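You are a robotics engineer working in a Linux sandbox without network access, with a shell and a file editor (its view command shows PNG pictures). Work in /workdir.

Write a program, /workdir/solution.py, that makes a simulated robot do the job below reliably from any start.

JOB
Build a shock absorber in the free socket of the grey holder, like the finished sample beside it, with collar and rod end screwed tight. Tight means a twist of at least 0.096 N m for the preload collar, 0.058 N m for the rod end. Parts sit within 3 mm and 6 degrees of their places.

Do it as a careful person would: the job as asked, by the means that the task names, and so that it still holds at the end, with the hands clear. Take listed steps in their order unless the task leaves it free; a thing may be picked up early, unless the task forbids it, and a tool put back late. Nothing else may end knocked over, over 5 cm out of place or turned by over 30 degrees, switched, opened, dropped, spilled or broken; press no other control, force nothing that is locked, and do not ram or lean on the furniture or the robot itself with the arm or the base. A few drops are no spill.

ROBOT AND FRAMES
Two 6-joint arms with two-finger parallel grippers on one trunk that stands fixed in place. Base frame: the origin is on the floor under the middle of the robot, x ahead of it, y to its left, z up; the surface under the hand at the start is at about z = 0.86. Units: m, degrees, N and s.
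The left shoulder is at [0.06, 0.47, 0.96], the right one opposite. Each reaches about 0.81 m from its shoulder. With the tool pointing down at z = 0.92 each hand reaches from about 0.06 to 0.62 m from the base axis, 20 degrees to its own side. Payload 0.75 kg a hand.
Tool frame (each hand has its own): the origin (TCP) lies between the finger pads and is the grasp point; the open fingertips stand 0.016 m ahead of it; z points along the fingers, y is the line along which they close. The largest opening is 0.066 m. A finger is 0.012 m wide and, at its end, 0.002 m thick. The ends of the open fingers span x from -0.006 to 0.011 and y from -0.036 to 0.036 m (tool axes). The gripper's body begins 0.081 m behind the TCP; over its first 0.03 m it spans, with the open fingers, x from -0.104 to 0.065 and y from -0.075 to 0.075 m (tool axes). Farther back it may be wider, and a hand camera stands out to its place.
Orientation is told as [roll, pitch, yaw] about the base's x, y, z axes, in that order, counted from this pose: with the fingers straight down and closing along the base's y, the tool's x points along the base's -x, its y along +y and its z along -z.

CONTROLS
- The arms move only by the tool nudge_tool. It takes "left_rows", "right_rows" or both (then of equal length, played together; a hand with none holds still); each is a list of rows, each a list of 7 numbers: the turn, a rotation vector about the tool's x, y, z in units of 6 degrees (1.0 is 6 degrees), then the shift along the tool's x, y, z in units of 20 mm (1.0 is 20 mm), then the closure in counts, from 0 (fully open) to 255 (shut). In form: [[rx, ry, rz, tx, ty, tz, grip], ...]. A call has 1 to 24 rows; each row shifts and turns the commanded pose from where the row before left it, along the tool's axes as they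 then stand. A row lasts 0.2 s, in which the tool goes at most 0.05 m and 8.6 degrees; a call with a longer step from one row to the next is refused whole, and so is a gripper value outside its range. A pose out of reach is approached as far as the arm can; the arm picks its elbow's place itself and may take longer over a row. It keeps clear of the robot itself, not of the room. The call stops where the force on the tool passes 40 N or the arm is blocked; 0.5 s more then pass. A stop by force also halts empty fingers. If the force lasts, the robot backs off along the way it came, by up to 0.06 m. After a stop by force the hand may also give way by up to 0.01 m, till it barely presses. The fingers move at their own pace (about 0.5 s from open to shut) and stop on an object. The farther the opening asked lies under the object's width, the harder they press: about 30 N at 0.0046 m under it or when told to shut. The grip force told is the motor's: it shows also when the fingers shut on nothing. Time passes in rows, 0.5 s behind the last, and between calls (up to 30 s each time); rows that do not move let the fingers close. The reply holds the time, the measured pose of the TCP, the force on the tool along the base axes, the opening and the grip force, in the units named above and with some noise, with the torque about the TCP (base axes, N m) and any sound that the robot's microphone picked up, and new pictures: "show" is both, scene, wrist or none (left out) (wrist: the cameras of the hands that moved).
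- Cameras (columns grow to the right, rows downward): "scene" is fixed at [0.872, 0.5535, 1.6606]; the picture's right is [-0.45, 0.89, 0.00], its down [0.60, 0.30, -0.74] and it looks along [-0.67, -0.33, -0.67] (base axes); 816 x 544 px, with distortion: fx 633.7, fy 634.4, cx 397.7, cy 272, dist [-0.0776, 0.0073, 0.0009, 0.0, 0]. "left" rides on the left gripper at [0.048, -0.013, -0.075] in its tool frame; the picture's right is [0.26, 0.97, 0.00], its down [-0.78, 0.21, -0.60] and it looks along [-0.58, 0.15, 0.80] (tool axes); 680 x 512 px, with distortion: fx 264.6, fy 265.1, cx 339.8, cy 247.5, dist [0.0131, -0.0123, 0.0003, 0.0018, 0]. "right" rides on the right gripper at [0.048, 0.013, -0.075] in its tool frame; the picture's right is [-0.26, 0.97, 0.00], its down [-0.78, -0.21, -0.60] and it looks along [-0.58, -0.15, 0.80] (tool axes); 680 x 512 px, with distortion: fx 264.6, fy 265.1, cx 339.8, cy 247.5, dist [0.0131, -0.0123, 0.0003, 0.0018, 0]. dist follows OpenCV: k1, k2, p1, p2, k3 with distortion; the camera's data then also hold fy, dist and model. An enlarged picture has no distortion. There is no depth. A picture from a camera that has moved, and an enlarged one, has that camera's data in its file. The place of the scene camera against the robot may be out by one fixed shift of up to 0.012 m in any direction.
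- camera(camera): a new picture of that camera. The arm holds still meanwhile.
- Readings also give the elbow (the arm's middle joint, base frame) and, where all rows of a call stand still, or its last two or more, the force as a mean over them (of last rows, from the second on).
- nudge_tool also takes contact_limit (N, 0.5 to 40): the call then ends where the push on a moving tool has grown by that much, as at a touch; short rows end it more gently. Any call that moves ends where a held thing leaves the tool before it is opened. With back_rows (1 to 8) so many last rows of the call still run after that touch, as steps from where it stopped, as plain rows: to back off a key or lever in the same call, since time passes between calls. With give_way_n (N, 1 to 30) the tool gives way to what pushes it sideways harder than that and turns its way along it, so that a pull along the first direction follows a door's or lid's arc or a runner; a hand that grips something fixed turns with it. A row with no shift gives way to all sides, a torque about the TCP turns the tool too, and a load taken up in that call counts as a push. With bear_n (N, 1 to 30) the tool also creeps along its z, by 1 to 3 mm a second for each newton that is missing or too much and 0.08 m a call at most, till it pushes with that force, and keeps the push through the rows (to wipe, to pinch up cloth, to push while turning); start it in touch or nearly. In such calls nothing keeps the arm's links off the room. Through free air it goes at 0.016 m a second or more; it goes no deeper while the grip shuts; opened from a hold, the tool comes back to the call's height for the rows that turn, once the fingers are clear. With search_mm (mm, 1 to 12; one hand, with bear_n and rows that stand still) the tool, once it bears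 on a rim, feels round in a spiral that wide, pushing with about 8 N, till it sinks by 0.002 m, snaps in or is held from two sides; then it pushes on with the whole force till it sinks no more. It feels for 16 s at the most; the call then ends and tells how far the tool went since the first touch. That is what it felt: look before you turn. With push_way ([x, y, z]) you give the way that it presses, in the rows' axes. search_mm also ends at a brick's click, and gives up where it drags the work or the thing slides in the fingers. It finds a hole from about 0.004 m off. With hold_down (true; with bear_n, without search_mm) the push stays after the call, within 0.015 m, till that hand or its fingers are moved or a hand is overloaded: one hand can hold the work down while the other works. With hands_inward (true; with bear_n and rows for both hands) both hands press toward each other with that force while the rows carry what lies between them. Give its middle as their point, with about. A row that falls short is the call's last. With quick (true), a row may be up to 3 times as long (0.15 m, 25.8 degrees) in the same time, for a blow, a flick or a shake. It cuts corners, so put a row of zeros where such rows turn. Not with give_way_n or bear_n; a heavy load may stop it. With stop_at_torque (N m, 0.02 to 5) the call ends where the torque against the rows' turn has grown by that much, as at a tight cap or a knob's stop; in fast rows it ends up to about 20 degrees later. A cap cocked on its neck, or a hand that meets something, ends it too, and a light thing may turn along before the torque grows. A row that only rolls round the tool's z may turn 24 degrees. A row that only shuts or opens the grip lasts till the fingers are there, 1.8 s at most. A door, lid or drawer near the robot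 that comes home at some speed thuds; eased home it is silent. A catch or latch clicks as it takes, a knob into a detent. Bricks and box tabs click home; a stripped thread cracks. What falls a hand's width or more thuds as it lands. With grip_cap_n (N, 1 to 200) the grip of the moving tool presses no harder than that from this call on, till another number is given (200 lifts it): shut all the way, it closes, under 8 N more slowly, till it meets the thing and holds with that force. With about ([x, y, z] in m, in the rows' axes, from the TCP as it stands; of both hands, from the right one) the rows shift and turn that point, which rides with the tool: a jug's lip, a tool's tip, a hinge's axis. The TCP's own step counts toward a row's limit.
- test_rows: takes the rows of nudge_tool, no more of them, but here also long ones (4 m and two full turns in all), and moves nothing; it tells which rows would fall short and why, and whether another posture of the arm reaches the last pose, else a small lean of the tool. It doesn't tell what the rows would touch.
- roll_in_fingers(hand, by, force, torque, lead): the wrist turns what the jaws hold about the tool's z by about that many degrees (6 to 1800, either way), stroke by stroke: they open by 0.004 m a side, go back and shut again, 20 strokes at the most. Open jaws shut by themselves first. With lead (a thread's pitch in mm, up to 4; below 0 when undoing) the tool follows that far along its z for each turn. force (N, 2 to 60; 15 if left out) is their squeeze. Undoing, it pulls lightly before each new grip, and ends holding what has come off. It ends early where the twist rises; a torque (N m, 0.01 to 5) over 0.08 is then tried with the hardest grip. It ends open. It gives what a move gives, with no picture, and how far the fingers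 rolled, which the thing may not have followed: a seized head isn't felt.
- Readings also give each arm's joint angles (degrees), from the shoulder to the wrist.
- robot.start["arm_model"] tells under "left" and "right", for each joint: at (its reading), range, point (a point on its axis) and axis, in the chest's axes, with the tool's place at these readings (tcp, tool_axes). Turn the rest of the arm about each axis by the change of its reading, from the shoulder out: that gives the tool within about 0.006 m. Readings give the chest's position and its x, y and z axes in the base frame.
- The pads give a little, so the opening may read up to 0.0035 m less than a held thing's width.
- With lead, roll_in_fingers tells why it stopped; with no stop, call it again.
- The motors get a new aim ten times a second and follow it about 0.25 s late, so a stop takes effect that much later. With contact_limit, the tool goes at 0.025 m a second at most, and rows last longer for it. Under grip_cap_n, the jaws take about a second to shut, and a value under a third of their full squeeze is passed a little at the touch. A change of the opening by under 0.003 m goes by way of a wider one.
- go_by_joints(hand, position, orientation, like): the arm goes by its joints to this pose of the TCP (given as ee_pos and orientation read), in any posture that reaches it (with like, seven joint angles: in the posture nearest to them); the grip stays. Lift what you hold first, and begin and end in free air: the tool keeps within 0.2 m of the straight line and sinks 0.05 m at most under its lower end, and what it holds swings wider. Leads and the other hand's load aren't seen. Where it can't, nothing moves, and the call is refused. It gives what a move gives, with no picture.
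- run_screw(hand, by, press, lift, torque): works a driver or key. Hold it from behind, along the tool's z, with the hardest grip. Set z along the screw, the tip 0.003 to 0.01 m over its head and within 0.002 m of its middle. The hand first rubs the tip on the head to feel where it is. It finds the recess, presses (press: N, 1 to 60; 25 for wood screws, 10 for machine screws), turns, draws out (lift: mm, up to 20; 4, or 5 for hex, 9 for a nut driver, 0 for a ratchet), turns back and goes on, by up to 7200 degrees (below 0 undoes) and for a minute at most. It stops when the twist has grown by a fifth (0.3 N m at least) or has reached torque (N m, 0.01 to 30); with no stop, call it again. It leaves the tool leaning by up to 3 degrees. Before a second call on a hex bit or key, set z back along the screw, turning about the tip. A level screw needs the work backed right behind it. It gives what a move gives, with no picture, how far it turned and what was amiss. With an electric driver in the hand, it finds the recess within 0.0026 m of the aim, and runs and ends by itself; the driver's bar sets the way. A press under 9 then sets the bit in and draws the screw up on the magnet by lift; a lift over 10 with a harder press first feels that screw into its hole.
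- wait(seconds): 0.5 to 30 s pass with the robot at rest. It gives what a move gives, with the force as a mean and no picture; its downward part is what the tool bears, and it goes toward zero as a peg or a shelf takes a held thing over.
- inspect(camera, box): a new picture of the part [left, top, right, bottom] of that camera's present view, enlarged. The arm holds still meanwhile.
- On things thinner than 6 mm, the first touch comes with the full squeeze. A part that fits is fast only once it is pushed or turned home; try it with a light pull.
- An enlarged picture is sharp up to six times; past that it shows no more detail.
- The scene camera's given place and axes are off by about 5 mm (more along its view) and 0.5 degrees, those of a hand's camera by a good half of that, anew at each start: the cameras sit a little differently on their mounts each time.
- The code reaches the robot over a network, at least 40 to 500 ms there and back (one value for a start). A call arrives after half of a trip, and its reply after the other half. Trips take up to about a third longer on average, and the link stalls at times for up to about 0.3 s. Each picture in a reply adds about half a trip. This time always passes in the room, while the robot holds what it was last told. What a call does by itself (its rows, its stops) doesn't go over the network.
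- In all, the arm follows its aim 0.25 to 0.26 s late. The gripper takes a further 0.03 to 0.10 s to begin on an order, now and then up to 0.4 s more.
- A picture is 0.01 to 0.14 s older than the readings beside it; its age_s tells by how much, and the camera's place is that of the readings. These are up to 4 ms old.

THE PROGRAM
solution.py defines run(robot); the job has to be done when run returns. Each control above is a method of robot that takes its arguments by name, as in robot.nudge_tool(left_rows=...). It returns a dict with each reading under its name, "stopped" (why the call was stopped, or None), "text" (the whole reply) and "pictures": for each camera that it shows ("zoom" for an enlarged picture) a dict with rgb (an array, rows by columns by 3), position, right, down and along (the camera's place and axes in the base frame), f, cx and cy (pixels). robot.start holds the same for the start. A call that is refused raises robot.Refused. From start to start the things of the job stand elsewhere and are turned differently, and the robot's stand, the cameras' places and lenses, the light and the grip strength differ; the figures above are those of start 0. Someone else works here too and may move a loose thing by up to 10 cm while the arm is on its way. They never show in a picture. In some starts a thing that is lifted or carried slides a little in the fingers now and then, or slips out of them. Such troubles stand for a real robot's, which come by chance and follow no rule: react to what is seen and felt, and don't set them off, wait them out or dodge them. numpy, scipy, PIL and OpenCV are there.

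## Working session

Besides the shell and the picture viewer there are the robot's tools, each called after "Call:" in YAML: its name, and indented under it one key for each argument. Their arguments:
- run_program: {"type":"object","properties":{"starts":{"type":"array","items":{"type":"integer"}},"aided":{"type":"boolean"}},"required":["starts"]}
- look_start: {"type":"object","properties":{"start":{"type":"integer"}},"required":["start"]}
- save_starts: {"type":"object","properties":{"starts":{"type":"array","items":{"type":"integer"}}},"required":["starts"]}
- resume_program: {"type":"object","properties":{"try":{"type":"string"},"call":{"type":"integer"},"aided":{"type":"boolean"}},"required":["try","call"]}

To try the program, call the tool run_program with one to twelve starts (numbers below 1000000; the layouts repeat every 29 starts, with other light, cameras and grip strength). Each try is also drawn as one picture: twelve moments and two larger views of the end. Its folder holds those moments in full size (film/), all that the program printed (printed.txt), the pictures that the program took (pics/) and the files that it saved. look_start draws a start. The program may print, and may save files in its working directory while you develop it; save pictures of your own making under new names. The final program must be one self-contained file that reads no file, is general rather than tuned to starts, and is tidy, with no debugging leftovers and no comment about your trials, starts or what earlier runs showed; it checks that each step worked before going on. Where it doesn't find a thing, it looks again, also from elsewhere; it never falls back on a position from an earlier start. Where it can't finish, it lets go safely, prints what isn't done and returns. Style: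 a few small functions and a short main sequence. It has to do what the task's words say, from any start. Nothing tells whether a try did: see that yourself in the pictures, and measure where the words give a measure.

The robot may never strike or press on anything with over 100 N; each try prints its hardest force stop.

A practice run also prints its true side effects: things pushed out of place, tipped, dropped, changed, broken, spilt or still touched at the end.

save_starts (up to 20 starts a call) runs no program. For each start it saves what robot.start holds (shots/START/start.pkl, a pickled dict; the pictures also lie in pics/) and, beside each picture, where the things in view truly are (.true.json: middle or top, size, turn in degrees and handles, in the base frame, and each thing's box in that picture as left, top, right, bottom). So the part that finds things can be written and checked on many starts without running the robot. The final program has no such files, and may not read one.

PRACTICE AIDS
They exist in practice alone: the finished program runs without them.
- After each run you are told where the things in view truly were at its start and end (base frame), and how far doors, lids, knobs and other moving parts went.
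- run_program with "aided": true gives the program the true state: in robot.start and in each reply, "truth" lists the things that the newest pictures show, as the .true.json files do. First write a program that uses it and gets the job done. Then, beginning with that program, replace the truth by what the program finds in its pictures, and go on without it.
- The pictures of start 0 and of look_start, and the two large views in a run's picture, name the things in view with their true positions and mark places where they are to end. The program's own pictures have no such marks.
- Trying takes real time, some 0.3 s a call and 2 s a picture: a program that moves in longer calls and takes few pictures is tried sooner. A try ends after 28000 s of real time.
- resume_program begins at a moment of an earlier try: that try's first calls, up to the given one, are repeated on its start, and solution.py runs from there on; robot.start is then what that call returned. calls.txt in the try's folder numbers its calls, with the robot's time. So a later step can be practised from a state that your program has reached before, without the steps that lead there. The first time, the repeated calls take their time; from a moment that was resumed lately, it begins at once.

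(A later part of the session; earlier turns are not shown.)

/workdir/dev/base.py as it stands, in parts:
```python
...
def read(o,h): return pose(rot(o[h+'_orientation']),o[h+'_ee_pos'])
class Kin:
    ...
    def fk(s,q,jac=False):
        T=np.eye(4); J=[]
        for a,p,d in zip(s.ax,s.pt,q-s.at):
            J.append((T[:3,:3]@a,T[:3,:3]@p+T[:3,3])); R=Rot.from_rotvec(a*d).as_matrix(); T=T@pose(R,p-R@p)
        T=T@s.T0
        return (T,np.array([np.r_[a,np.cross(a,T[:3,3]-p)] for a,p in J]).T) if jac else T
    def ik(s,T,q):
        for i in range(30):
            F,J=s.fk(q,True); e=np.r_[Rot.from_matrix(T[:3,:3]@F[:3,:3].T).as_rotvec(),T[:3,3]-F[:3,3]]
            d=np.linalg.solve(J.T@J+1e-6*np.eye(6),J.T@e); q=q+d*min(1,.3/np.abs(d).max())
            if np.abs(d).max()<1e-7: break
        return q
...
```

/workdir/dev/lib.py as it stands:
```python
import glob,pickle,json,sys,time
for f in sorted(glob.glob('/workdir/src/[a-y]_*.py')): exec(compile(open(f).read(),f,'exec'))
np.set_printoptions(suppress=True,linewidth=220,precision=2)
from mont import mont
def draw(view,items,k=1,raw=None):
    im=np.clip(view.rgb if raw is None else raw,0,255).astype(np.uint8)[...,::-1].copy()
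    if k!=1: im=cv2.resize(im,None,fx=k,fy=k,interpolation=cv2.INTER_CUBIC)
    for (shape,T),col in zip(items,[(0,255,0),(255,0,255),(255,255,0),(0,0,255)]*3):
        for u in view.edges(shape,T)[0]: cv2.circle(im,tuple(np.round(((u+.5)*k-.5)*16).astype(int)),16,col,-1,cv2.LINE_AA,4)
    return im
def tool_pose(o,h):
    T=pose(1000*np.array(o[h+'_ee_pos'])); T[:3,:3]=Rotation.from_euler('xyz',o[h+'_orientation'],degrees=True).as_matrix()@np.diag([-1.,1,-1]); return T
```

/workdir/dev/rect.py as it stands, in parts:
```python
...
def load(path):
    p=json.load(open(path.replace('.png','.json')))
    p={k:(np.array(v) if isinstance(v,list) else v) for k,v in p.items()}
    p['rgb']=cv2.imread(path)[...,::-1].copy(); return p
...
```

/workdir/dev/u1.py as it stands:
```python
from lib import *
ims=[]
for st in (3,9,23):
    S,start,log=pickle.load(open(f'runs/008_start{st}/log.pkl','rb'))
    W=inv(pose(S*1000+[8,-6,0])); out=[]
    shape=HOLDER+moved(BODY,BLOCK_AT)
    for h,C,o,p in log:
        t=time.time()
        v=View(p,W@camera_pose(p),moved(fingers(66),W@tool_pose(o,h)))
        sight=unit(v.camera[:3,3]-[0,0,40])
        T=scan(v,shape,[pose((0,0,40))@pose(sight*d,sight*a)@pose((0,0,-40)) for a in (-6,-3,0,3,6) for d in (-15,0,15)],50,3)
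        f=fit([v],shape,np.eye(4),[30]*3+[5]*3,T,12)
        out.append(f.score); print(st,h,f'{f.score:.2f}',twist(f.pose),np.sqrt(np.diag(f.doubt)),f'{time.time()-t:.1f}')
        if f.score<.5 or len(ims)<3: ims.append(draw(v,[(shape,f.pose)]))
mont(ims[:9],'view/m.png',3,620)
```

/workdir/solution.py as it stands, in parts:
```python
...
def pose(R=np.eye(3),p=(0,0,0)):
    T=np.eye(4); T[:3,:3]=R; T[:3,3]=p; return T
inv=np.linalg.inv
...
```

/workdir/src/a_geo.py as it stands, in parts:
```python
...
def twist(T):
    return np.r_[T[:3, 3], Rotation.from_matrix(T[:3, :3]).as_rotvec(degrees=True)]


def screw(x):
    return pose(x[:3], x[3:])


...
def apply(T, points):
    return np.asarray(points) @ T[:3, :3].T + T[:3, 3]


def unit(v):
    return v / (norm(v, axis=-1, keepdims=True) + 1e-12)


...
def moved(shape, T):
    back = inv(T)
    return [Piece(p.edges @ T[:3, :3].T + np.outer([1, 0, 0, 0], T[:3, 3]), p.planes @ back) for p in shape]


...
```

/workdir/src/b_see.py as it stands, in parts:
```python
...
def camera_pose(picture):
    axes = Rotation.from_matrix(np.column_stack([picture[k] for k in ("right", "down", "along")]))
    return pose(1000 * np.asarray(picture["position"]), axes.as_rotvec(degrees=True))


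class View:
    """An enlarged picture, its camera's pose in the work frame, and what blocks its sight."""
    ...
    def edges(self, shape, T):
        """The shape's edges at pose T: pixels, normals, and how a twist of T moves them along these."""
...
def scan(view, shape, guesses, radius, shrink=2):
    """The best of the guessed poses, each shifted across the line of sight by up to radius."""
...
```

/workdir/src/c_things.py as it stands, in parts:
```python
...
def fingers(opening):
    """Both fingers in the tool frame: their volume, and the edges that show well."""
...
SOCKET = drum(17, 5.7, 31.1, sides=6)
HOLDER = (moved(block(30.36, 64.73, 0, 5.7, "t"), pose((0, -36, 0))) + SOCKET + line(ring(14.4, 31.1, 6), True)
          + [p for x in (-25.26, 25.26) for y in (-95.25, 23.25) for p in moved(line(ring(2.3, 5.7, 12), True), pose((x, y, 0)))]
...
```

View /workdir/view/m.png

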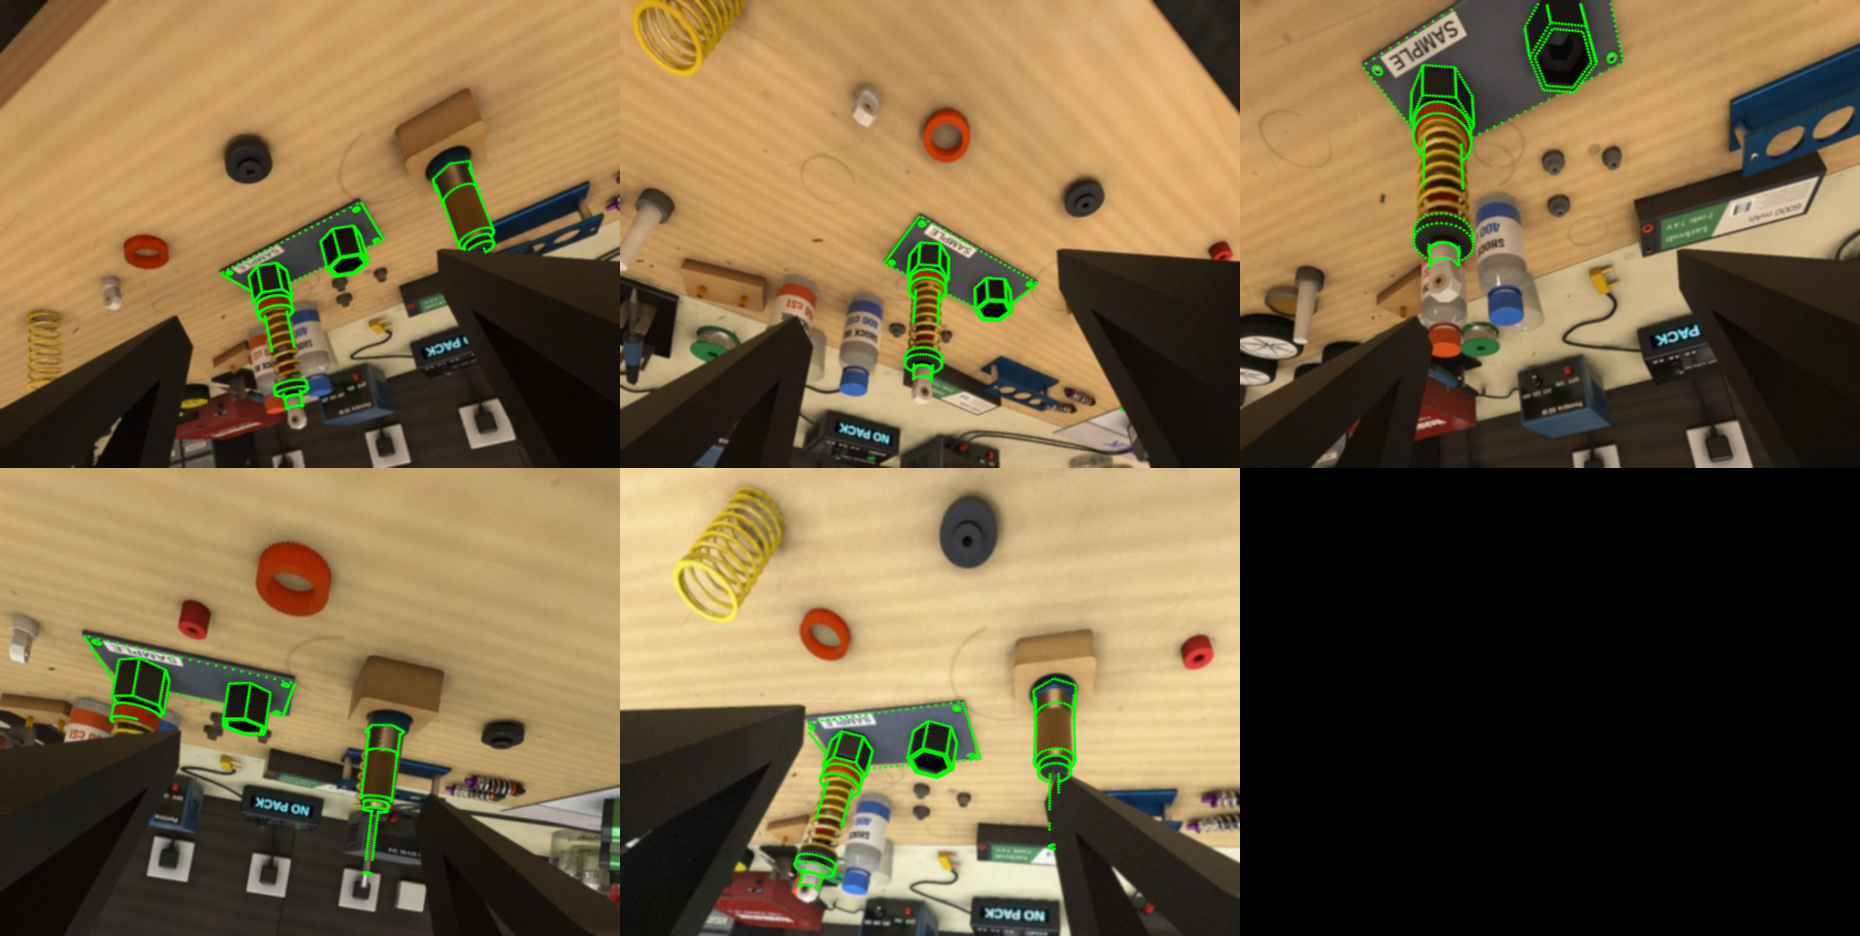

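```bash
cd /workdir; sed -i 's/block(30.36, 64.73, 0, 5.7, "t")/block(30.36, 64.73, 0, 5.7, "bt")/' src/c_things.py; python3 dev/u1.py | awk '$3<0.6'; cat > dev/u2.py <<'EOF'
from base import *
np.set_printoptions(suppress=True,linewidth=220,precision=2)
for st in (3,9,23):
    S,start,log=pickle.load(open(f'runs/008_start{st}/log.pkl','rb'))
    for h in ('right','left'):
        K=Kin(start,h); L=[];G=[]
        for hh,C,o,p in log:
            if hh!=h: continue
            q=K.ik(read(o,h),np.radians(o[h+'_joint angles'])[K.k]); qc=K.ik(C,q); T,J=K.fk(q,True)
            c=T[:3,:3]@[-.02,0,-.11]; G.append([(J[3:,i]+np.cross(J[:3,i],c))[2] for i in range(6)]); L.append(np.degrees(qc-q))
        L=np.array(L);G=np.array(G); k=(L*G).sum(0)/((G*G).sum(0)+1e-6)
        print(st,h,'k',k,'res',(L-k*G).std(0),'mean',(L-k*G).mean(0),'G',G.mean(0))
print(np.c_[L,G*10])
EOF
python3 dev/u2.py
```

```text
9 left 0.46 [ 3.15  4.74 -6.14 -1.89  0.3  -4.95] [0.28 0.09 0.14 0.09 0.22 0.21] 0.3
23 left 0.54 [ -5.53  27.77 -11.88   1.24   1.3    3.75] [0.23 0.06 0.12 0.1  0.16 0.22] 0.2
23 left 0.39 [-19.93  29.23  -6.02   2.43   3.41   5.88] [0.28 0.19 0.21 0.08 0.1  0.11] 0.3
23 left 0.57 [ -3.89  30.13 -12.25   1.35   1.63   3.29] [0.28 0.08 0.11 0.07 0.16 0.23] 0.2
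23 left 0.57 [  2.02  28.96 -20.22   0.81   0.84   2.8 ] [0.34 0.26 0.21 0.07 0.13 0.08] 0.3
23 left 0.59 [ -7.43  27.   -12.92   1.08   1.81   2.64] [0.21 0.07 0.13 0.12 0.16 0.23] 0.2
3 right k [ 0.    1.75  0.02  5.46 11.03 74.32] res [0.12 0.58 0.3  0.25 0.26 0.17] mean [-0.02  0.02 -0.    0.08 -0.11  0.04] G [ 0.   -0.4  -0.33 -0.03 -0.03  0.  ]
3 left k [ 0.    2.2  -0.03  4.09  6.15  4.06] res [0.11 0.74 0.16 0.19 0.21 0.22] mean [-0.01  0.04  0.    0.07 -0.13  0.09] G [ 0.   -0.46 -0.33 -0.04 -0.03  0.  ]
9 right k [ 0.    1.71 -0.09  5.54  9.49 48.12] res [0.13 0.65 0.4  0.24 0.29 0.22] mean [ 0.01  0.02 -0.    0.07 -0.07  0.11] G [ 0.   -0.4  -0.33 -0.03 -0.03  0.  ]
9 left k [ 0.    2.35 -0.33  4.68  6.57 15.65] res [0.1  0.8  0.17 0.22 0.23 0.24] mean [-0.05  0.05  0.01  0.02 -0.18  0.11] G [ 0.   -0.46 -0.33 -0.04 -0.03  0.  ]
23 right k [ 0.    1.75  0.12  5.83  9.28 54.28] res [0.14 0.58 0.2  0.23 0.2  0.27] mean [-0.02  0.02 -0.    0.08 -0.1   0.1 ] G [ 0.   -0.4  -0.33 -0.03 -0.03  0.  ]
23 left k [   0.      2.31   -0.12    5.41    7.92 -106.83] res [0.15 0.77 0.17 0.28 0.21 0.32] mean [-0.02  0.04  0.    0.09 -0.16  0.09] G [ 0.   -0.46 -0.33 -0.04 -0.03  0.  ]
[[-0.09 -2.14 -0.09  0.04 -0.16  0.17  0.   -5.19 -2.81 -0.77  0.18  0.01]
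 [ 0.15 -0.23 -0.14 -0.46 -0.16  0.04  0.   -4.67 -2.89 -0.74  0.16  0.01]
 [-0.35 -1.5  -0.12  0.79 -0.32 -0.79  0.   -4.3  -3.65  0.22 -0.66  0.01]
 [ 0.21 -0.45  0.23 -0.39 -0.55  0.06  0.   -4.64 -3.37 -0.37 -0.36 -0.  ]
 [ 0.1  -0.24  0.2  -0.61 -0.51  0.57  0.   -3.78 -3.17 -0.54 -0.17  0.  ]
 [ 0.12 -0.31  0.07 -0.64 -0.2   0.19  0.   -4.58 -3.06 -0.74  0.05  0.  ]
 [ 0.   -0.4   0.1  -0.27 -0.49  0.24  0.   -4.96 -3.45 -0.42 -0.41 -0.01]
 [ 0.02 -0.39  0.03 -0.36 -0.27  0.34  0.   -4.94 -2.97 -0.74  0.09  0.01]
 [ 0.03 -0.05 -0.17  0.01 -0.1  -0.39  0.   -3.8  -3.42 -0.37 -0.43  0.02]
 [ 0.09 -2.42  0.3   0.12 -0.46  0.28  0.   -5.24 -2.83 -0.7   0.13  0.01]
 [-0.2  -1.96  0.27 -0.42 -0.57  0.41  0.   -5.09 -3.41 -0.53 -0.35 -0.01]
 [ 0.15 -2.11 -0.25 -0.28 -0.12  0.09  0.   -5.57 -3.17 -0.67 -0.21  0.  ]
 [-0.02 -2.05  0.21  0.13 -0.57 -0.46  0.   -5.06 -3.51 -0.18 -0.51 -0.  ]
 [-0.15 -0.41  0.11  0.06 -0.69 -0.01  0.   -3.2  -3.64 -0.06 -0.68  0.01]
 [-0.17 -0.35 -0.08 -0.22 -0.37  0.32  0.   -5.08 -3.64 -0.13 -0.63  0.  ]
 [-0.19 -1.43 -0.06  0.65 -0.3  -0.01  0.   -4.06 -3.47  0.57 -0.3  -0.  ]]
```

```bash
cd /workdir; ls src; cat > src/d_arm.py <<'EOF'


# ---------------------------------------------------------------- arms

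JOINTS = [0, 1, 3, 4, 5, 6]
SAG = np.array([0, 2.05, 0, 5, 8, 0])  # how far a joint gives under the hand, per metre of lever
STICK = np.array([0.15, 0.6, 0.22, 0.25, 0.22, 0.22])  # how far friction lets a joint trail its command
FINGERS_DOWN = pose(turn=(0, 180, 0))
CORNER = np.array([9.5, 0, 15.8])  # the lower corner of a leaning hand's fingertips, tool frame
OPEN = 66


def hand_pose(point, heading, lean):
    """The tool with its fingertips' lower corner at the point, leaning forward along the heading."""
    return pose(point, (0, 0, heading)) @ pose(turn=(0, -lean, 0)) @ FINGERS_DOWN @ pose(-CORNER)


def between(A, B, shift=25, turn=6):
    """Evenly spaced poses from A, which is left out, to B."""
    x = twist(inv(A) @ B)
    count = max(1, int(np.ceil(max(norm(x[:3]) / shift, norm(x[3:]) / turn))))
    return [A @ screw(x * (i + 1) / count) for i in range(count)]


def zoom_box(picture, camera, points, margin):
    """The part of a camera's picture that holds these points with a margin (mm) round them."""
    seen = apply(inv(camera), points)
    depth = np.maximum(seen[:, 2:], 20)
    uv = [picture["cx"], picture["cy"]] + picture["f"] * seen[:, :2] / depth
    size, pad = np.array(picture["rgb"].shape[1::-1]), margin * picture["f"] / depth
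    low, high = np.clip((uv - pad).min(0), 0, size), np.clip((uv + pad).max(0), 0, size)
    extent = size * np.clip(((high - low) / size).max(), 1 / 6, 1)
    corner = np.clip((low + high - extent) / 2, 0, size - extent)
    return [int(v) for v in (*corner, *(corner + extent))]


class Arm:
    """One arm: turns poses in the work frame into rows, and readings into poses in the work frame."""

    def __init__(self, robot, hand, stand):
        start, model = robot.start, robot.start["arm_model"][hand]
        self.robot, self.hand, self.side = robot, hand, 1 if hand == "left" else -1
        chest = 1000 * np.array(start["chest position"])
        self.axes, self.pivots = unit(np.array(model["axis"])[JOINTS]), 1000 * np.array(model["point"])[JOINTS] + chest
        self.zero, self.range = np.array(model["at"])[JOINTS], np.array(model["range"])[JOINTS].T
        self.tool_zero = pose(1000 * np.array(model["tcp"]) + chest,
                              Rotation.from_matrix(np.transpose(model["tool_axes"])).as_rotvec(degrees=True))
        self.stand, self.offsets, self.mount, self.sightings = stand, np.zeros(6), np.eye(4), []
        self.bias, self.way, self.grip, self.lens = np.zeros(6), np.zeros(6), OPEN, start["pictures"][hand]
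        self.read(start)
        self.told_camera = inv(self.reading) @ camera_pose(self.lens)
        self.command = self.forward(self.q + self.sag(self.q))[0]

    def forward(self, q):
        """The tool's pose in the base frame, and its twist per degree of each joint."""
        T, axes, pivots = np.eye(4), [], []
        for axis, pivot, angle in zip(self.axes, self.pivots, q - self.zero):
            axes.append(T[:3, :3] @ axis)
            pivots.append(apply(T, pivot))
            step = pose(turn=axis * angle)
            step[:3, 3] = pivot - apply(step, pivot)
            T = T @ step
        T = T @ self.tool_zero
        return T, np.c_[np.radians(np.cross(axes, T[:3, 3] - np.array(pivots))), axes].T

    def backward(self, T, q):
        for _ in range(25):
            now, jacobian = self.forward(q)
            error = np.r_[T[:3, 3] - now[:3, 3], twist(T @ inv(now))[3:]]
            step = np.linalg.solve(jacobian.T @ jacobian + 1e-4 * np.eye(6), jacobian.T @ error)
            q = q + step * min(1, 20 / (abs(step).max() + 1e-9))
            if abs(step).max() < 1e-3:
                break
        return q

    def sag(self, q):
        T, jacobian = self.forward(q)
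        weight = T[:3, :3] @ [-20, 0, -110]
        return SAG * (np.degrees(jacobian[2]) + np.cross(jacobian[3:].T, weight)[:, 2]) / 1000

    def tool(self, q=None):
        return self.stand @ self.forward((self.q if q is None else q) + self.offsets)[0]

    def joints(self, T, near):
        return self.backward(inv(self.stand) @ T, near + self.offsets) - self.offsets

    def read(self, reply):
        turn = Rotation.from_euler("xyz", reply[self.hand + "_orientation"], degrees=True).as_rotvec(degrees=True)
        self.reading = pose(1000 * np.array(reply[self.hand + "_ee_pos"]), turn) @ FINGERS_DOWN
        self.q = self.backward(self.reading, np.array(reply[self.hand + "_joint angles"])[JOINTS])
        self.opening, self.reply = 1000 * reply[self.hand + "_opening"], reply

    def send(self, commands, grips, **options):
        """Plays commanded base-frame poses as rows; tells why that stopped early, or None."""
        for i in range(0, len(commands), 24):
            chain = [self.command, *commands[i:i + 24]]
            steps = [twist(inv(A) @ B) for A, B in zip(chain, chain[1:])]
            rows = [[*(x[3:] / 6), *(x[:3] / 20), float(np.clip(255 * (1 - grip / 65.9), 0, 255))]
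                    for x, grip in zip(steps, grips[i:])]
            self.read(self.robot.nudge_tool(**{self.hand + "_rows": np.array(rows).tolist()}, **options))
            self.command, self.grip = chain[-1], grips[i + len(rows) - 1]
            if self.reply["stopped"]:
                self.command = self.forward(self.q + self.sag(self.q) + self.bias)[0]
                return self.reply["stopped"]

    def follow(self, path, grip=None, **options):
        """Moves the tool through work-frame poses, leading each joint by its sag and its friction."""
        before, q, commands = self.q, self.q, [self.command]
        for T in path:
            q, last = self.joints(T, q), q
            self.way = np.where(abs(q - last) > 0.03, np.sign(q - last), self.way)
            lead = self.sag(q) + self.bias + STICK * self.way
            commands += between(commands[-1], self.forward(q + lead)[0], 48, 8.4)
        stopped = self.send(commands[1:], [self.grip if grip is None else grip] * (len(commands) - 1), **options)
        if not stopped:
            self.bias = np.clip(self.bias + 0.6 * (q - self.q), -1.5, 1.5)
        return stopped

    def move(self, T, shift=25, turn=6, **options):
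        return self.follow(between(self.tool(), T, shift, turn), **options)

    def set_grip(self, opening, force=200, rows=1):
        self.send([self.command] * rows, [opening] * rows, grip_cap_n=force)

    def swing(self, T):
        """A free move by the joints to a base-frame pose, which also makes the command known again."""
        angles = Rotation.from_matrix((T @ FINGERS_DOWN)[:3, :3]).as_euler("xyz", degrees=True)
        self.read(self.robot.go_by_joints(hand=self.hand, position=(T[:3, 3] / 1000).tolist(), orientation=angles.tolist()))
        self.command, self.bias = T, np.zeros(6)

    def look(self, points, margin):
        """A view from the hand's camera, enlarged round these work-frame points."""
        tool = self.tool()
        box = zoom_box(self.lens, tool @ self.mount @ self.told_camera, np.reshape(points, (-1, 3)), margin)
        picture = self.robot.inspect(camera=self.hand, box=box)["pictures"]["zoom"]
        return View(picture, tool @ self.mount @ inv(self.reading) @ camera_pose(picture), moved(fingers(self.opening), tool))

    def find_mount(self):
        """Measures from the open fingers how the camera sits on the hand; tells whether that worked."""
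        tool, shape = self.tool(), fingers(self.opening)
        view = self.look(apply(tool, [(0, y, z) for y in (-35, 35) for z in (16, -12)]), 12)
        view.screens = []
        start = scan(view, shape, [tool @ pose((x, 0, z)) for x in (-4, 0, 4) for z in (-5, 0, 5)], 10)
        found = fit([view], shape, tool, [4, 4, 4, 0.2, 0.2, 0.2], start)
        if found.score > 0.5:
            self.mount = inv(found.pose) @ tool @ self.mount
        return found.score > 0.5

    def learn(self, found):
        """Takes in where the holder was seen, and refits the joints' offsets and the arm's stand."""
        weight = np.linalg.cholesky(inv(found.doubt + np.diag([0.5, 0.5, 0.5, 0.2, 0.2, 0.2]) ** 2)).T
        self.sightings.append((self.q, inv(inv(found.pose) @ self.tool()), weight))
        usual = [1.5, 0.5, 0.5, 2.5, 1.5, 2.5, 20, 20, 5, 0.4, 0.4, 10]
        upright = pose(self.stand[:3, 3] @ -self.stand[:3, :3])

        def errors(x):
            stand = inv(upright @ screw(x[6:]))
            seen = [w @ twist(stand @ self.forward(q + x[:6])[0] @ back) for q, back, w in self.sightings[-12:]]
            return np.r_[np.ravel(seen), x / usual]

        x = least_squares(errors, np.r_[self.offsets, np.zeros(6)], loss="soft_l1", max_nfev=15).x
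        self.offsets, self.stand = x[:6], inv(upright @ screw(x[6:]))
EOF
cat > dev/mk.py <<'EOF'
import glob,sys
src=''.join(open(f).read() for f in sorted(glob.glob('/workdir/src/[a-y]_*.py')))
for t in sys.argv[1:]: src+='\n\n'+open(t).read()
open('/workdir/solution.py','w').write(src); compile(src,'solution.py','exec'); print(len(src.splitlines()),'lines')
EOF
cat > dev/hooks.py <<'EOF'
import pickle,os,time
np.set_printoptions(suppress=True,linewidth=220,precision=2)
_fit=fit; _N=[0]; FITS=[]
def draw(view,items):
    im=np.clip(view.rgb,0,255).astype(np.uint8)[...,::-1].copy()
    for (shape,T),col in zip(items,[(0,255,0),(255,0,255),(255,255,0),(0,0,255)]*3):
        for u in view.edges(shape,T)[0]: cv2.circle(im,tuple(np.round(u*16).astype(int)),14,col,-1,cv2.LINE_AA,4)
    return im
def label(shape):
    for k,v in globals().items():
        if v is shape and k.isupper(): return k
    return f'shape{len(shape)}'
def fit(views,shape,expected,spread,start=None,reach=8):
    f=_fit(views,shape,expected,spread,start,reach); _N[0]+=1
    print(f'  fit{_N[0]:03d} {label(shape)} score {f.score:.2f} off',twist(inv(expected)@f.pose),'sd',np.sqrt(np.diag(f.doubt)))
    for i,v in enumerate(views): cv2.imwrite(f'fit{_N[0]:03d}_{i}.jpg',draw(v,[(shape,f.pose)]))
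    return f
def tell(arm,note=''):
    o=arm.reply;h=arm.hand;T=arm.tool()
    print(f"t={o['t']} {note} corner",apply(T,CORNER),'F',o[h+'_ft_force'],'M',o[h+'_moment'],'open %.1f'%arm.opening,'grip',o[h+'_grip_force'],o['stopped'] or '', ' | '.join(l for l in o['text'].splitlines() if not l.startswith(('t:','left_','right_','chest'))))
def truth(robot,reply=None): return {t['name']:t for t in (reply or robot.start)['truth']}
EOF
cat > dev/e1.py <<'EOF'
def snap(robot,W,point,margin=40):
    lens=robot.start['pictures']['scene']
    return robot.inspect(camera='scene',box=zoom_box(lens,W@camera_pose(lens),np.reshape(point,(-1,3)),margin))['pictures']['zoom']
def sight(arm,shape,spread,radius=0):
    view=arm.look([(x,y,z) for x in(-30,30) for y,z in ((-100,0),(30,0),(-72,140))]+[(-50,88,0),(-50,88,120)],radius/2+5); start=None
    if radius:
        line_=unit(view.camera[:3,3]-[0,0,40])
        start=scan(view,shape,[up(40)@pose(line_*d,line_*a)@up(-40) for a in (-6,-3,0,3,6) for d in (-15,0,15)],radius,3)
    return fit([view],shape,np.eye(4),spread,start,12 if radius else 8)
def calibrate(arm):
    shape=HOLDER+moved(BODY,BLOCK_AT); s=arm.side
    for i,(p,hd,lean) in enumerate([((-110,s*30,200),-s*25,15),((-130,s*110,185),-s*55,35),((-170,-20,170),0,30),((-150,-s*60-20,180),s*15,20),((-120,s*20,170),-s*20,40)]):
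        T=hand_pose(p,hd,lean)
        arm.swing(inv(arm.stand)@T) if i==0 else arm.move(T)
        if i==0: print('mount',arm.find_mount(),twist(arm.mount))
        f=sight(arm,shape,[30]*3+[5]*3,50 if i==0 else 20)
        if f.score>.5: arm.learn(f)
        print('offsets',arm.offsets,'stand',twist(inv(arm.stand)))
def settle(arm,T,tol=.5,n=5):
    for i in range(n):
        arm.move(T); e=twist(inv(T)@arm.tool()); print('   settle',apply(arm.tool(),CORNER)-apply(T,CORNER),e[3:],'bias',arm.bias)
        if norm(apply(arm.tool(),CORNER)-apply(T,CORNER))<tol: break
def run(robot):
    print('cwd',os.getcwd(),os.path.exists('/workdir/dev/hooks.py'))
    t=truth(robot); S=1000*np.array(t['finished shock absorber']['centre'])+[0,72,0]; S[2]=860; W=inv(pose(S))
    arms={h:Arm(robot,h,W) for h in ('left','right')}
    for a in arms.values(): a.swing(pose((250,a.side*420,1150))@FINGERS_DOWN)
    arm=arms['left']; calibrate(arm)
    hd,lean=-45,40; fwd=np.array([np.cos(np.radians(hd)),np.sin(np.radians(hd)),0])
    P=BLOCK_AT
    arm.move(hand_pose(P[:3,3]-50*fwd+[0,0,150],hd,lean)); arm.move(hand_pose(P[:3,3]-40*fwd+[0,0,85],hd,lean))
    v=arm.look(apply(P,[(0,0,20),(0,0,126)]),20); P=fit([v],BODY,P,[2,2,1,1,1,5],scan(v,BODY,[P],6)).pose
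    G=hand_pose(apply(P,[0,0,56])+4*fwd,hd,lean)
    arm.move(pose(-15*fwd)@G); settle(arm,G)
    v=arm.look(apply(P,[(0,0,20),(0,0,126)]),20); P=fit([v],BODY,P,[2,2,1,1,1,5]).pose
    arm.set_grip(0,15,8); tell(arm,'closed')
    v=arm.look(apply(P,[(0,0,20),(0,0,126)]),20); P=fit([v],BODY,P,[2,2,1,1,1,5]).pose
    H=inv(arm.tool())@P
    arm.move(up(50)@arm.tool(),8); tell(arm,'lifted'); P=arm.tool()@H
    v=arm.look(apply(P,[(0,0,0),(0,0,126)]),20); P=fit([v],BODY,P,[2,2,1,2,2,5]).pose; H=inv(arm.tool())@P
    snap(robot,W,apply(P,[0,0,40]),60)
    arm.move(up(36)@inv(H),15); settle(arm,up(32)@inv(H),.5,3); tell(arm,'hover')
    v=arm.look([(0,0,0),(0,0,120),(0,-72,0),(0,-72,60)],25); P=arm.tool()@H
    v.screens+=moved(BODY,P); f=fit([v],HOLDER,np.eye(4),[1.5]*3+[.4]*3); v.screens=v.screens[:-len(BODY)]
    P=fit([v],BODY,P,[2,2,1,2,2,5]).pose; H=inv(arm.tool())@P
    arm.stand=inv(f.pose)@arm.stand
    settle(arm,up(27)@inv(H),.4); snap(robot,W,(0,0,40),40)
    for z in (22,18,14,10,6,3,0,-2):
        arm.move(up(z)@inv(H),3); tell(arm,f'down {z}'); print(twist(arm.tool()@H))
        if z in (14,6): arm.look([(0,0,20),(0,0,70)],20)
    P=arm.tool()@H; v=arm.look([(0,0,20),(0,0,126)],20); print(twist(fit([v],BODY,P,[2,2,3,2,2,5]).pose))
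    arm.set_grip(45,rows=3); tell(arm,'open')
    v=arm.look([(0,0,20),(0,0,126)],20); print(twist(fit([v],BODY,np.eye(4),[2,2,3,2,2,5]).pose))
    arm.move(pose(-40*fwd+[0,0,40])@arm.tool(),10)
    v=arm.look([(0,0,0),(0,0,126),(0,-72,0),(0,-72,130)],25); f=fit([v],HOLDER,np.eye(4),[1.5]*3+[.4]*3); print(twist(inv(f.pose)@fit([v],BODY,f.pose,[2,2,3,2,2,5]).pose))
    arm.swing(pose((250,arm.side*420,1150))@FINGERS_DOWN); snap(robot,W,(0,0,60),70)
EOF
python3 dev/mk.py dev/hooks.py dev/e1.py
```

```text
a_geo.py
b_see.py
c_things.py
490 lines
```

Call:
run_program:
  starts: [3,23]
  aided: true

```text
start 3: the program ran to its end; ended at 62 s after 56 calls; force stops 0; side effects: none; picture: runs/009_start3/film.png
truly, at the start (base frame, m): shock body middle [0.375, 0.058, 0.925], turned -90.0 degrees; bump stop middle [0.282, 0.091, 0.866], turned 32.0 degrees; shock spring middle [0.341, -0.283, 0.892], turned 33.0 degrees; spring cup middle [0.313, -0.042, 0.867], turned -136.0 degrees; preload collar middle [0.334, -0.148, 0.865], turned 13.0 degrees; rod end middle [0.343, -0.199, 0.873], turned -94.0 degrees; finished shock absorber middle [0.425, -0.102, 0.936], turned -90.0 degrees; oil bottle cap middle [0.535, -0.182, 0.954], turned -112.0 degrees; oil bottle cap middle [0.518, -0.118, 0.954], turned -65.0 degrees; felt dauber middle [0.502, -0.303, 0.895], turned -90.0 degrees; shock oil bottle middle [0.535, -0.182, 0.909], turned -112.0 degrees; shock oil bottle middle [0.518, -0.118, 0.909], turned -65.0 degrees; tin of tyre dressing middle [0.52, -0.35, 0.864], turned -90.0 degrees; block of solder cups middle [0.568, -0.242, 0.872], turned -76.0 degrees; pinion gear middle [0.497, -0.061, 0.865], turned -40.0 degrees; pinion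 gear middle [0.513, -0.022, 0.865], turned -90.0 degrees
truly, at the end (base frame, m): shock body middle [0.425, -0.03, 0.927], turned -91.0 degrees; bump stop middle [0.282, 0.091, 0.866], turned 32.0 degrees; shock spring middle [0.341, -0.283, 0.892], turned 33.0 degrees; spring cup middle [0.313, -0.042, 0.867], turned -136.0 degrees; preload collar middle [0.334, -0.148, 0.865], turned 13.0 degrees; rod end middle [0.343, -0.199, 0.873], turned -94.0 degrees; body clip middle [0.308, 0.504, 0.964], turned -43.0 degrees; body clip middle [0.305, 0.5, 0.947], turned -43.0 degrees; body clip middle [0.362, 0.457, 0.958], turned -43.0 degrees; body clip middle [0.358, 0.455, 0.946], turned -43.0 degrees; left rear wheel middle [0.295, 0.551, 0.91], turned to -0.0 degrees (shut 0.0, open 360.0); right rear wheel middle [0.405, 0.45, 0.91], turned to -0.0 degrees (shut 0.0, open 360.0); spur gear middle [0.411, 0.512, 0.925], turned to -0.0 degrees (shut 0.0, open 360.0); motor spindle middle [0.42, 0.436, 0.91], turned to 0.1 degrees (shut 0.0, open 360.0); run-in motor switch middle [0.49, 0.368, 0.935], slid to 0.0 (shut 0.0, open 0.008); speed dial middle [0.51, 0.349, 0.938], turned to 0.0 degrees (shut 0.0, open 180.0)
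truly, parts that move: left rear wheel turns from 0 (shut) to 360 (open) degrees: -0 at the start, -0 to -0 on the way, -0 at the end; right rear wheel turns from 0 (shut) to 360 (open) degrees: -0 at the start, -0 to -0 on the way, -0 at the end; spur gear turns from 0 (shut) to 360 (open) degrees: -0 at the start, -0 to -0 on the way, -0 at the end; motor spindle turns from 0 (shut) to 360 (open) degrees: 0.1 at the start, 0.1 to 0.1 on the way, 0.1 at the end; run-in motor switch slides from 0 (shut) to 8 (open) mm: 0 at the start, 0 to 0 on the way, 0 at the end; speed dial turns from 0 (shut) to 180 (open) degrees: 0 at the start, 0 to 0 on the way, 0 at the end
0.02  1.93 -0.92] [-0.26  0.43  0.05] bias [ 0.05 -0.03 -0.52 -0.03  0.17  0.15]
   settle [-0.5  -1.09  0.82] [ 0.32 -0.16 -0.37] bias [ 0.05 -0.01 -0.51 -0.27  0.28  0.13]
t=45.6 down 22 corner [ 3.11 -3.34 81.29] F [0.6, -0.9, 1.8] M [0.13, 0.05, 0.05] open 18.3 grip 15.9  left joints allow a turn about the tool's z of: [190.0, -150.0]
[ 0.81 -1.36 24.56 -0.41 -0.41 -0.17]
t=47.0 down 18 corner [ 3.64 -2.51 75.17] F [-1.3, 2.2, 0.4] M [-0.06, 0.0, -0.04] open 18.3 grip 15.5  left joints allow a turn about the tool's z of: [190.0, -150.0]
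[ 1.28 -0.03 18.46  0.1  -0.36 -0.1 ]
t=48.1 down 14 corner [ 2.85 -3.2  72.3 ] F [0.9, -1.1, 1.8] M [0.16, 0.08, 0.03] open 18.3 grip 15.7  left joints allow a turn about the tool's z of: [190.0, -150.0]
[ 0.1  -0.97 15.6  -0.15  0.03  0.03]
t=49.5 down 10 corner [ 2.72 -3.16 67.9 ] F [0.5, -1.6, 4.0] M [0.15, 0.13, 0.04] open 18.3 grip 15.6  left joints allow a turn about the tool's z of: [190.0, -150.0]
[ 0.05 -0.99 11.2  -0.21 -0.05 -0.02]
t=50.5 down 6 corner [ 2.75 -2.49 63.08] F [0.6, -0.9, 2.1] M [-0.06, 0.03, 0.01] open 18.3 grip 15.6  left joints allow a turn about the tool's z of: [200.0, -150.0]
[ 0.19 -0.08  6.38  0.04 -0.16  0.11]
t=51.8 down 3 corner [ 2.74 -2.3  59.71] F [0.5, -1.0, 2.5] M [0.11, 0.05, 0.04] open 18.3 grip 15.7  left joints allow a turn about the tool's z of: [190.0, -150.0]
[ 0.02  0.07  3.02 -0.01  0.01 -0.  ]
t=52.9 down 0 corner [ 2.61 -2.07 57.21] F [-1.4, 0.6, 4.3] M [0.13, 0.15, 0.03] open 18.3 grip 15.5  left joints allow a turn about the tool's z of: [200.0, -150.0]
[-0.11  0.31  0.52 -0.    0.    0.02]
t=53.8 down -2 corner [ 3.09 -2.6  57.21] F [0.5, -0.6, 6.0] M [0.14, 0.16, 0.05] open 18.3 grip 15.9  left joints allow a turn about the tool's z of: [200.0, -150.0]
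[ 0.46 -0.42  0.5  -0.2  -0.09  0.07]
  fit013 BODY score 0.76 off [ 0.26  0.49  0.52  0.47 -0.75 -0.82] sd [0.25 0.2  0.06 0.14 0.18 1.61]
[ 0.72  0.07  1.03  0.28 -0.84 -0.75]
t=56.8 open corner [ 4.14 -3.99 58.  ] F [2.3, -3.5, 0.9] M [0.17, 0.06, 0.03] open 45.1 grip 0.1  left joints allow a turn about the tool's z of: [190.0, -150.0]
  fit014 BODY score 0.75 off [-0.97  1.11  0.59  0.83  1.01 -0.19] sd [0.23 0.19 0.06 0.14 0.17 1.69]
[-0.97  1.11  0.59  0.83  1.01 -0.19]
  fit015 HOLDER score 0.76 off [-0.01  0.01  0.31  0.17  0.07  0.03] sd [0.14 0.14 0.18 0.12 0.14 0.09]
  fit016 BODY score 0.76 off [ 0.13  0.02  1.42 -0.69 -1.   -1.32] sd [0.26 0.22 0.13 0.2  0.25 1.82]
[ 0.13  0.02  1.42 -0.69 -1.   -1.32]

start 23: the program ran to its end; ended at 68 s after 56 calls; force stops 0; side effects: none; picture: runs/009_start23/film.png
truly, at the start (base frame, m): shock body middle [0.375, 0.058, 0.925], turned -90.0 degrees; bump stop middle [0.372, 0.135, 0.866], turned -36.0 degrees; shock spring middle [0.269, -0.084, 0.892], turned -139.0 degrees; spring cup middle [0.292, 0.019, 0.867], turned -146.0 degrees; preload collar middle [0.33, -0.078, 0.865], turned -112.0 degrees; rod end middle [0.464, -0.208, 0.873], turned 78.0 degrees; finished shock absorber middle [0.425, -0.102, 0.936], turned -90.0 degrees; oil bottle cap middle [0.518, -0.118, 0.954], turned -65.0 degrees; oil bottle cap middle [0.535, -0.182, 0.954], turned -112.0 degrees; shock oil bottle middle [0.518, -0.118, 0.909], turned -65.0 degrees; shock oil bottle middle [0.535, -0.182, 0.909], turned -112.0 degrees; pinion gear middle [0.497, -0.061, 0.865], turned -40.0 degrees; felt dauber middle [0.502, -0.303, 0.895], turned -90.0 degrees; pinion gear middle [0.536, -0.072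, 0.865], turned 10.0 degrees; pinion gear middle [0.513, -0.022, 0.865], turned -90.0 degrees; shock stand middle [0.53, 0.11, 0.877], turned -90.0 degrees
truly, at the end (base frame, m): shock body middle [0.425, -0.03, 0.927], turned -90.0 degrees; bump stop middle [0.372, 0.135, 0.866], turned -36.0 degrees; shock spring middle [0.269, -0.084, 0.892], turned -139.0 degrees; spring cup middle [0.292, 0.019, 0.867], turned -146.0 degrees; preload collar middle [0.33, -0.078, 0.865], turned -112.0 degrees; rod end middle [0.464, -0.208, 0.873], turned 78.0 degrees; body clip middle [0.362, 0.457, 0.958], turned -43.0 degrees; body clip middle [0.358, 0.455, 0.946], turned -43.0 degrees; left rear wheel middle [0.295, 0.551, 0.91], turned to -0.0 degrees (shut 0.0, open 360.0); right rear wheel middle [0.405, 0.45, 0.91], turned to -0.0 degrees (shut 0.0, open 360.0); run-in motor switch middle [0.49, 0.368, 0.935], slid to 0.0 (shut 0.0, open 0.008); run-in motor middle [0.477, 0.386, 0.897], turned -43.0 degrees; car battery middle [0.433, 0.572, 0.902], turned -43.0 degrees; battery lead middle [0.494, 0.504, 0.918]; battery connector middle [0.546, 0.503, 0.924], turned -74.0 degrees; felt dauber middle [0.502, -0.303, 0.895], turned -90.0 degrees
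truly, parts that move: left rear wheel turns from 0 (shut) to 360 (open) degrees: -0 at the start, -0 to -0 on the way, -0 at the end; right rear wheel turns from 0 (shut) to 360 (open) degrees: -0 at the start, -0 to -0 on the way, -0 at the end; run-in motor switch slides from 0 (shut) to 8 (open) mm: 0 at the start, 0 to 0 on the way, 0 at the end
53  0.96] [-0.02 -0.13  0.32] bias [ 0.07 -0.56 -0.31 -0.19  0.17  0.46]
   settle [ 0.19 -1.03  1.41] [ 0.02 -0.45 -0.55] bias [ 0.04 -0.49 -0.37 -0.06  0.43  0.  ]
t=50.3 down 22 corner [ 1.63 -4.29 83.84] F [1.4, -2.2, 1.9] M [0.1, -0.04, 0.02] open 18.2 grip 12.4  left joints allow a turn about the tool's z of: [190.0, -160.0]
[-1.42 -1.48 25.35 -0.32 -0.16 -0.3 ]
t=51.7 down 18 corner [ 3.93 -3.65 80.76] F [0.6, -0.2, 2.5] M [0.11, 0.09, 0.01] open 18.2 grip 12.4  left joints allow a turn about the tool's z of: [190.0, -150.0]
[ 0.92 -0.95 22.27 -0.4  -0.22  0.07]
t=53.1 down 14 corner [ 4.73 -1.24 73.92] F [-1.3, 2.9, 1.4] M [-0.15, -0.05, -0.04] open 18.2 grip 13.5  left joints allow a turn about the tool's z of: [190.0, -150.0]
[ 1.81  1.87 15.44  0.01 -0.33  0.24]
t=54.7 down 10 corner [ 2.73 -3.61 69.9 ] F [-0.3, -0.9, 2.0] M [0.11, 0.06, 0.0] open 18.2 grip 13.0  left joints allow a turn about the tool's z of: [190.0, -150.0]
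[-0.28 -0.59 11.42 -0.1  -0.21 -0.09]
t=55.9 down 6 corner [ 3.49 -3.42 68.99] F [-2.1, 2.7, 4.9] M [0.15, 0.12, 0.09] open 18.2 grip 13.1  left joints allow a turn about the tool's z of: [190.0, -150.0]
[ 0.17 -0.59 10.52 -0.27  0.08  0.16]
t=57.8 down 3 corner [ 3.55 -3.23 59.84] F [0.9, -0.4, 3.0] M [0.07, 0.19, 0.06] open 18.2 grip 12.7  left joints allow a turn about the tool's z of: [190.0, -150.0]
[ 0.35  0.04  1.38  0.15 -0.03  0.03]
t=58.7 down 0 corner [ 4.33 -3.96 59.4 ] F [0.7, -1.2, 5.8] M [0.23, 0.04, 0.04] open 18.2 grip 12.8  left joints allow a turn about the tool's z of: [190.0, -150.0]
[ 1.2  -1.21  0.91 -0.35 -0.1  -0.02]
t=59.9 down -2 corner [ 4.33 -4.22 59.43] F [-0.3, -0.1, 5.1] M [-0.18, -0.06, -0.01] open 18.2 grip 13.0  left joints allow a turn about the tool's z of: [190.0, -150.0]
[ 1.45 -1.49  0.93 -0.38 -0.35 -0.02]
  fit013 BODY score 0.69 off [-0.47  1.57  0.64  0.75  0.21 -1.11] sd [0.29 0.25 0.06 0.17 0.21 1.82]
[ 0.98  0.08  1.56  0.37 -0.14 -1.12]
t=61.9 open corner [ 3.09 -3.32 56.24] F [-0.5, 1.3, 1.3] M [-0.18, -0.06, -0.06] open 45.3 grip 0.1  left joints allow a turn about the tool's z of: [190.0, -150.0]
  fit014 BODY score 0.71 off [-1.17  1.63  0.78  1.21  1.29  1.37] sd [0.25 0.23 0.06 0.16 0.18 1.88]
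[-1.17  1.63  0.78  1.21  1.29  1.37]
  fit015 HOLDER score 0.64 off [ 0.47 -0.06 -0.1   0.06 -0.09  0.  ] sd [0.16 0.16 0.2  0.12 0.14 0.1 ]
  fit016 BODY score 0.58 off [-1.88  1.87  2.24 -0.07 -0.18  0.42] sd [0.25 0.24 0.09 0.21 0.22 1.73]
[-1.88  1.87  2.24 -0.07 -0.18  0.42]
```

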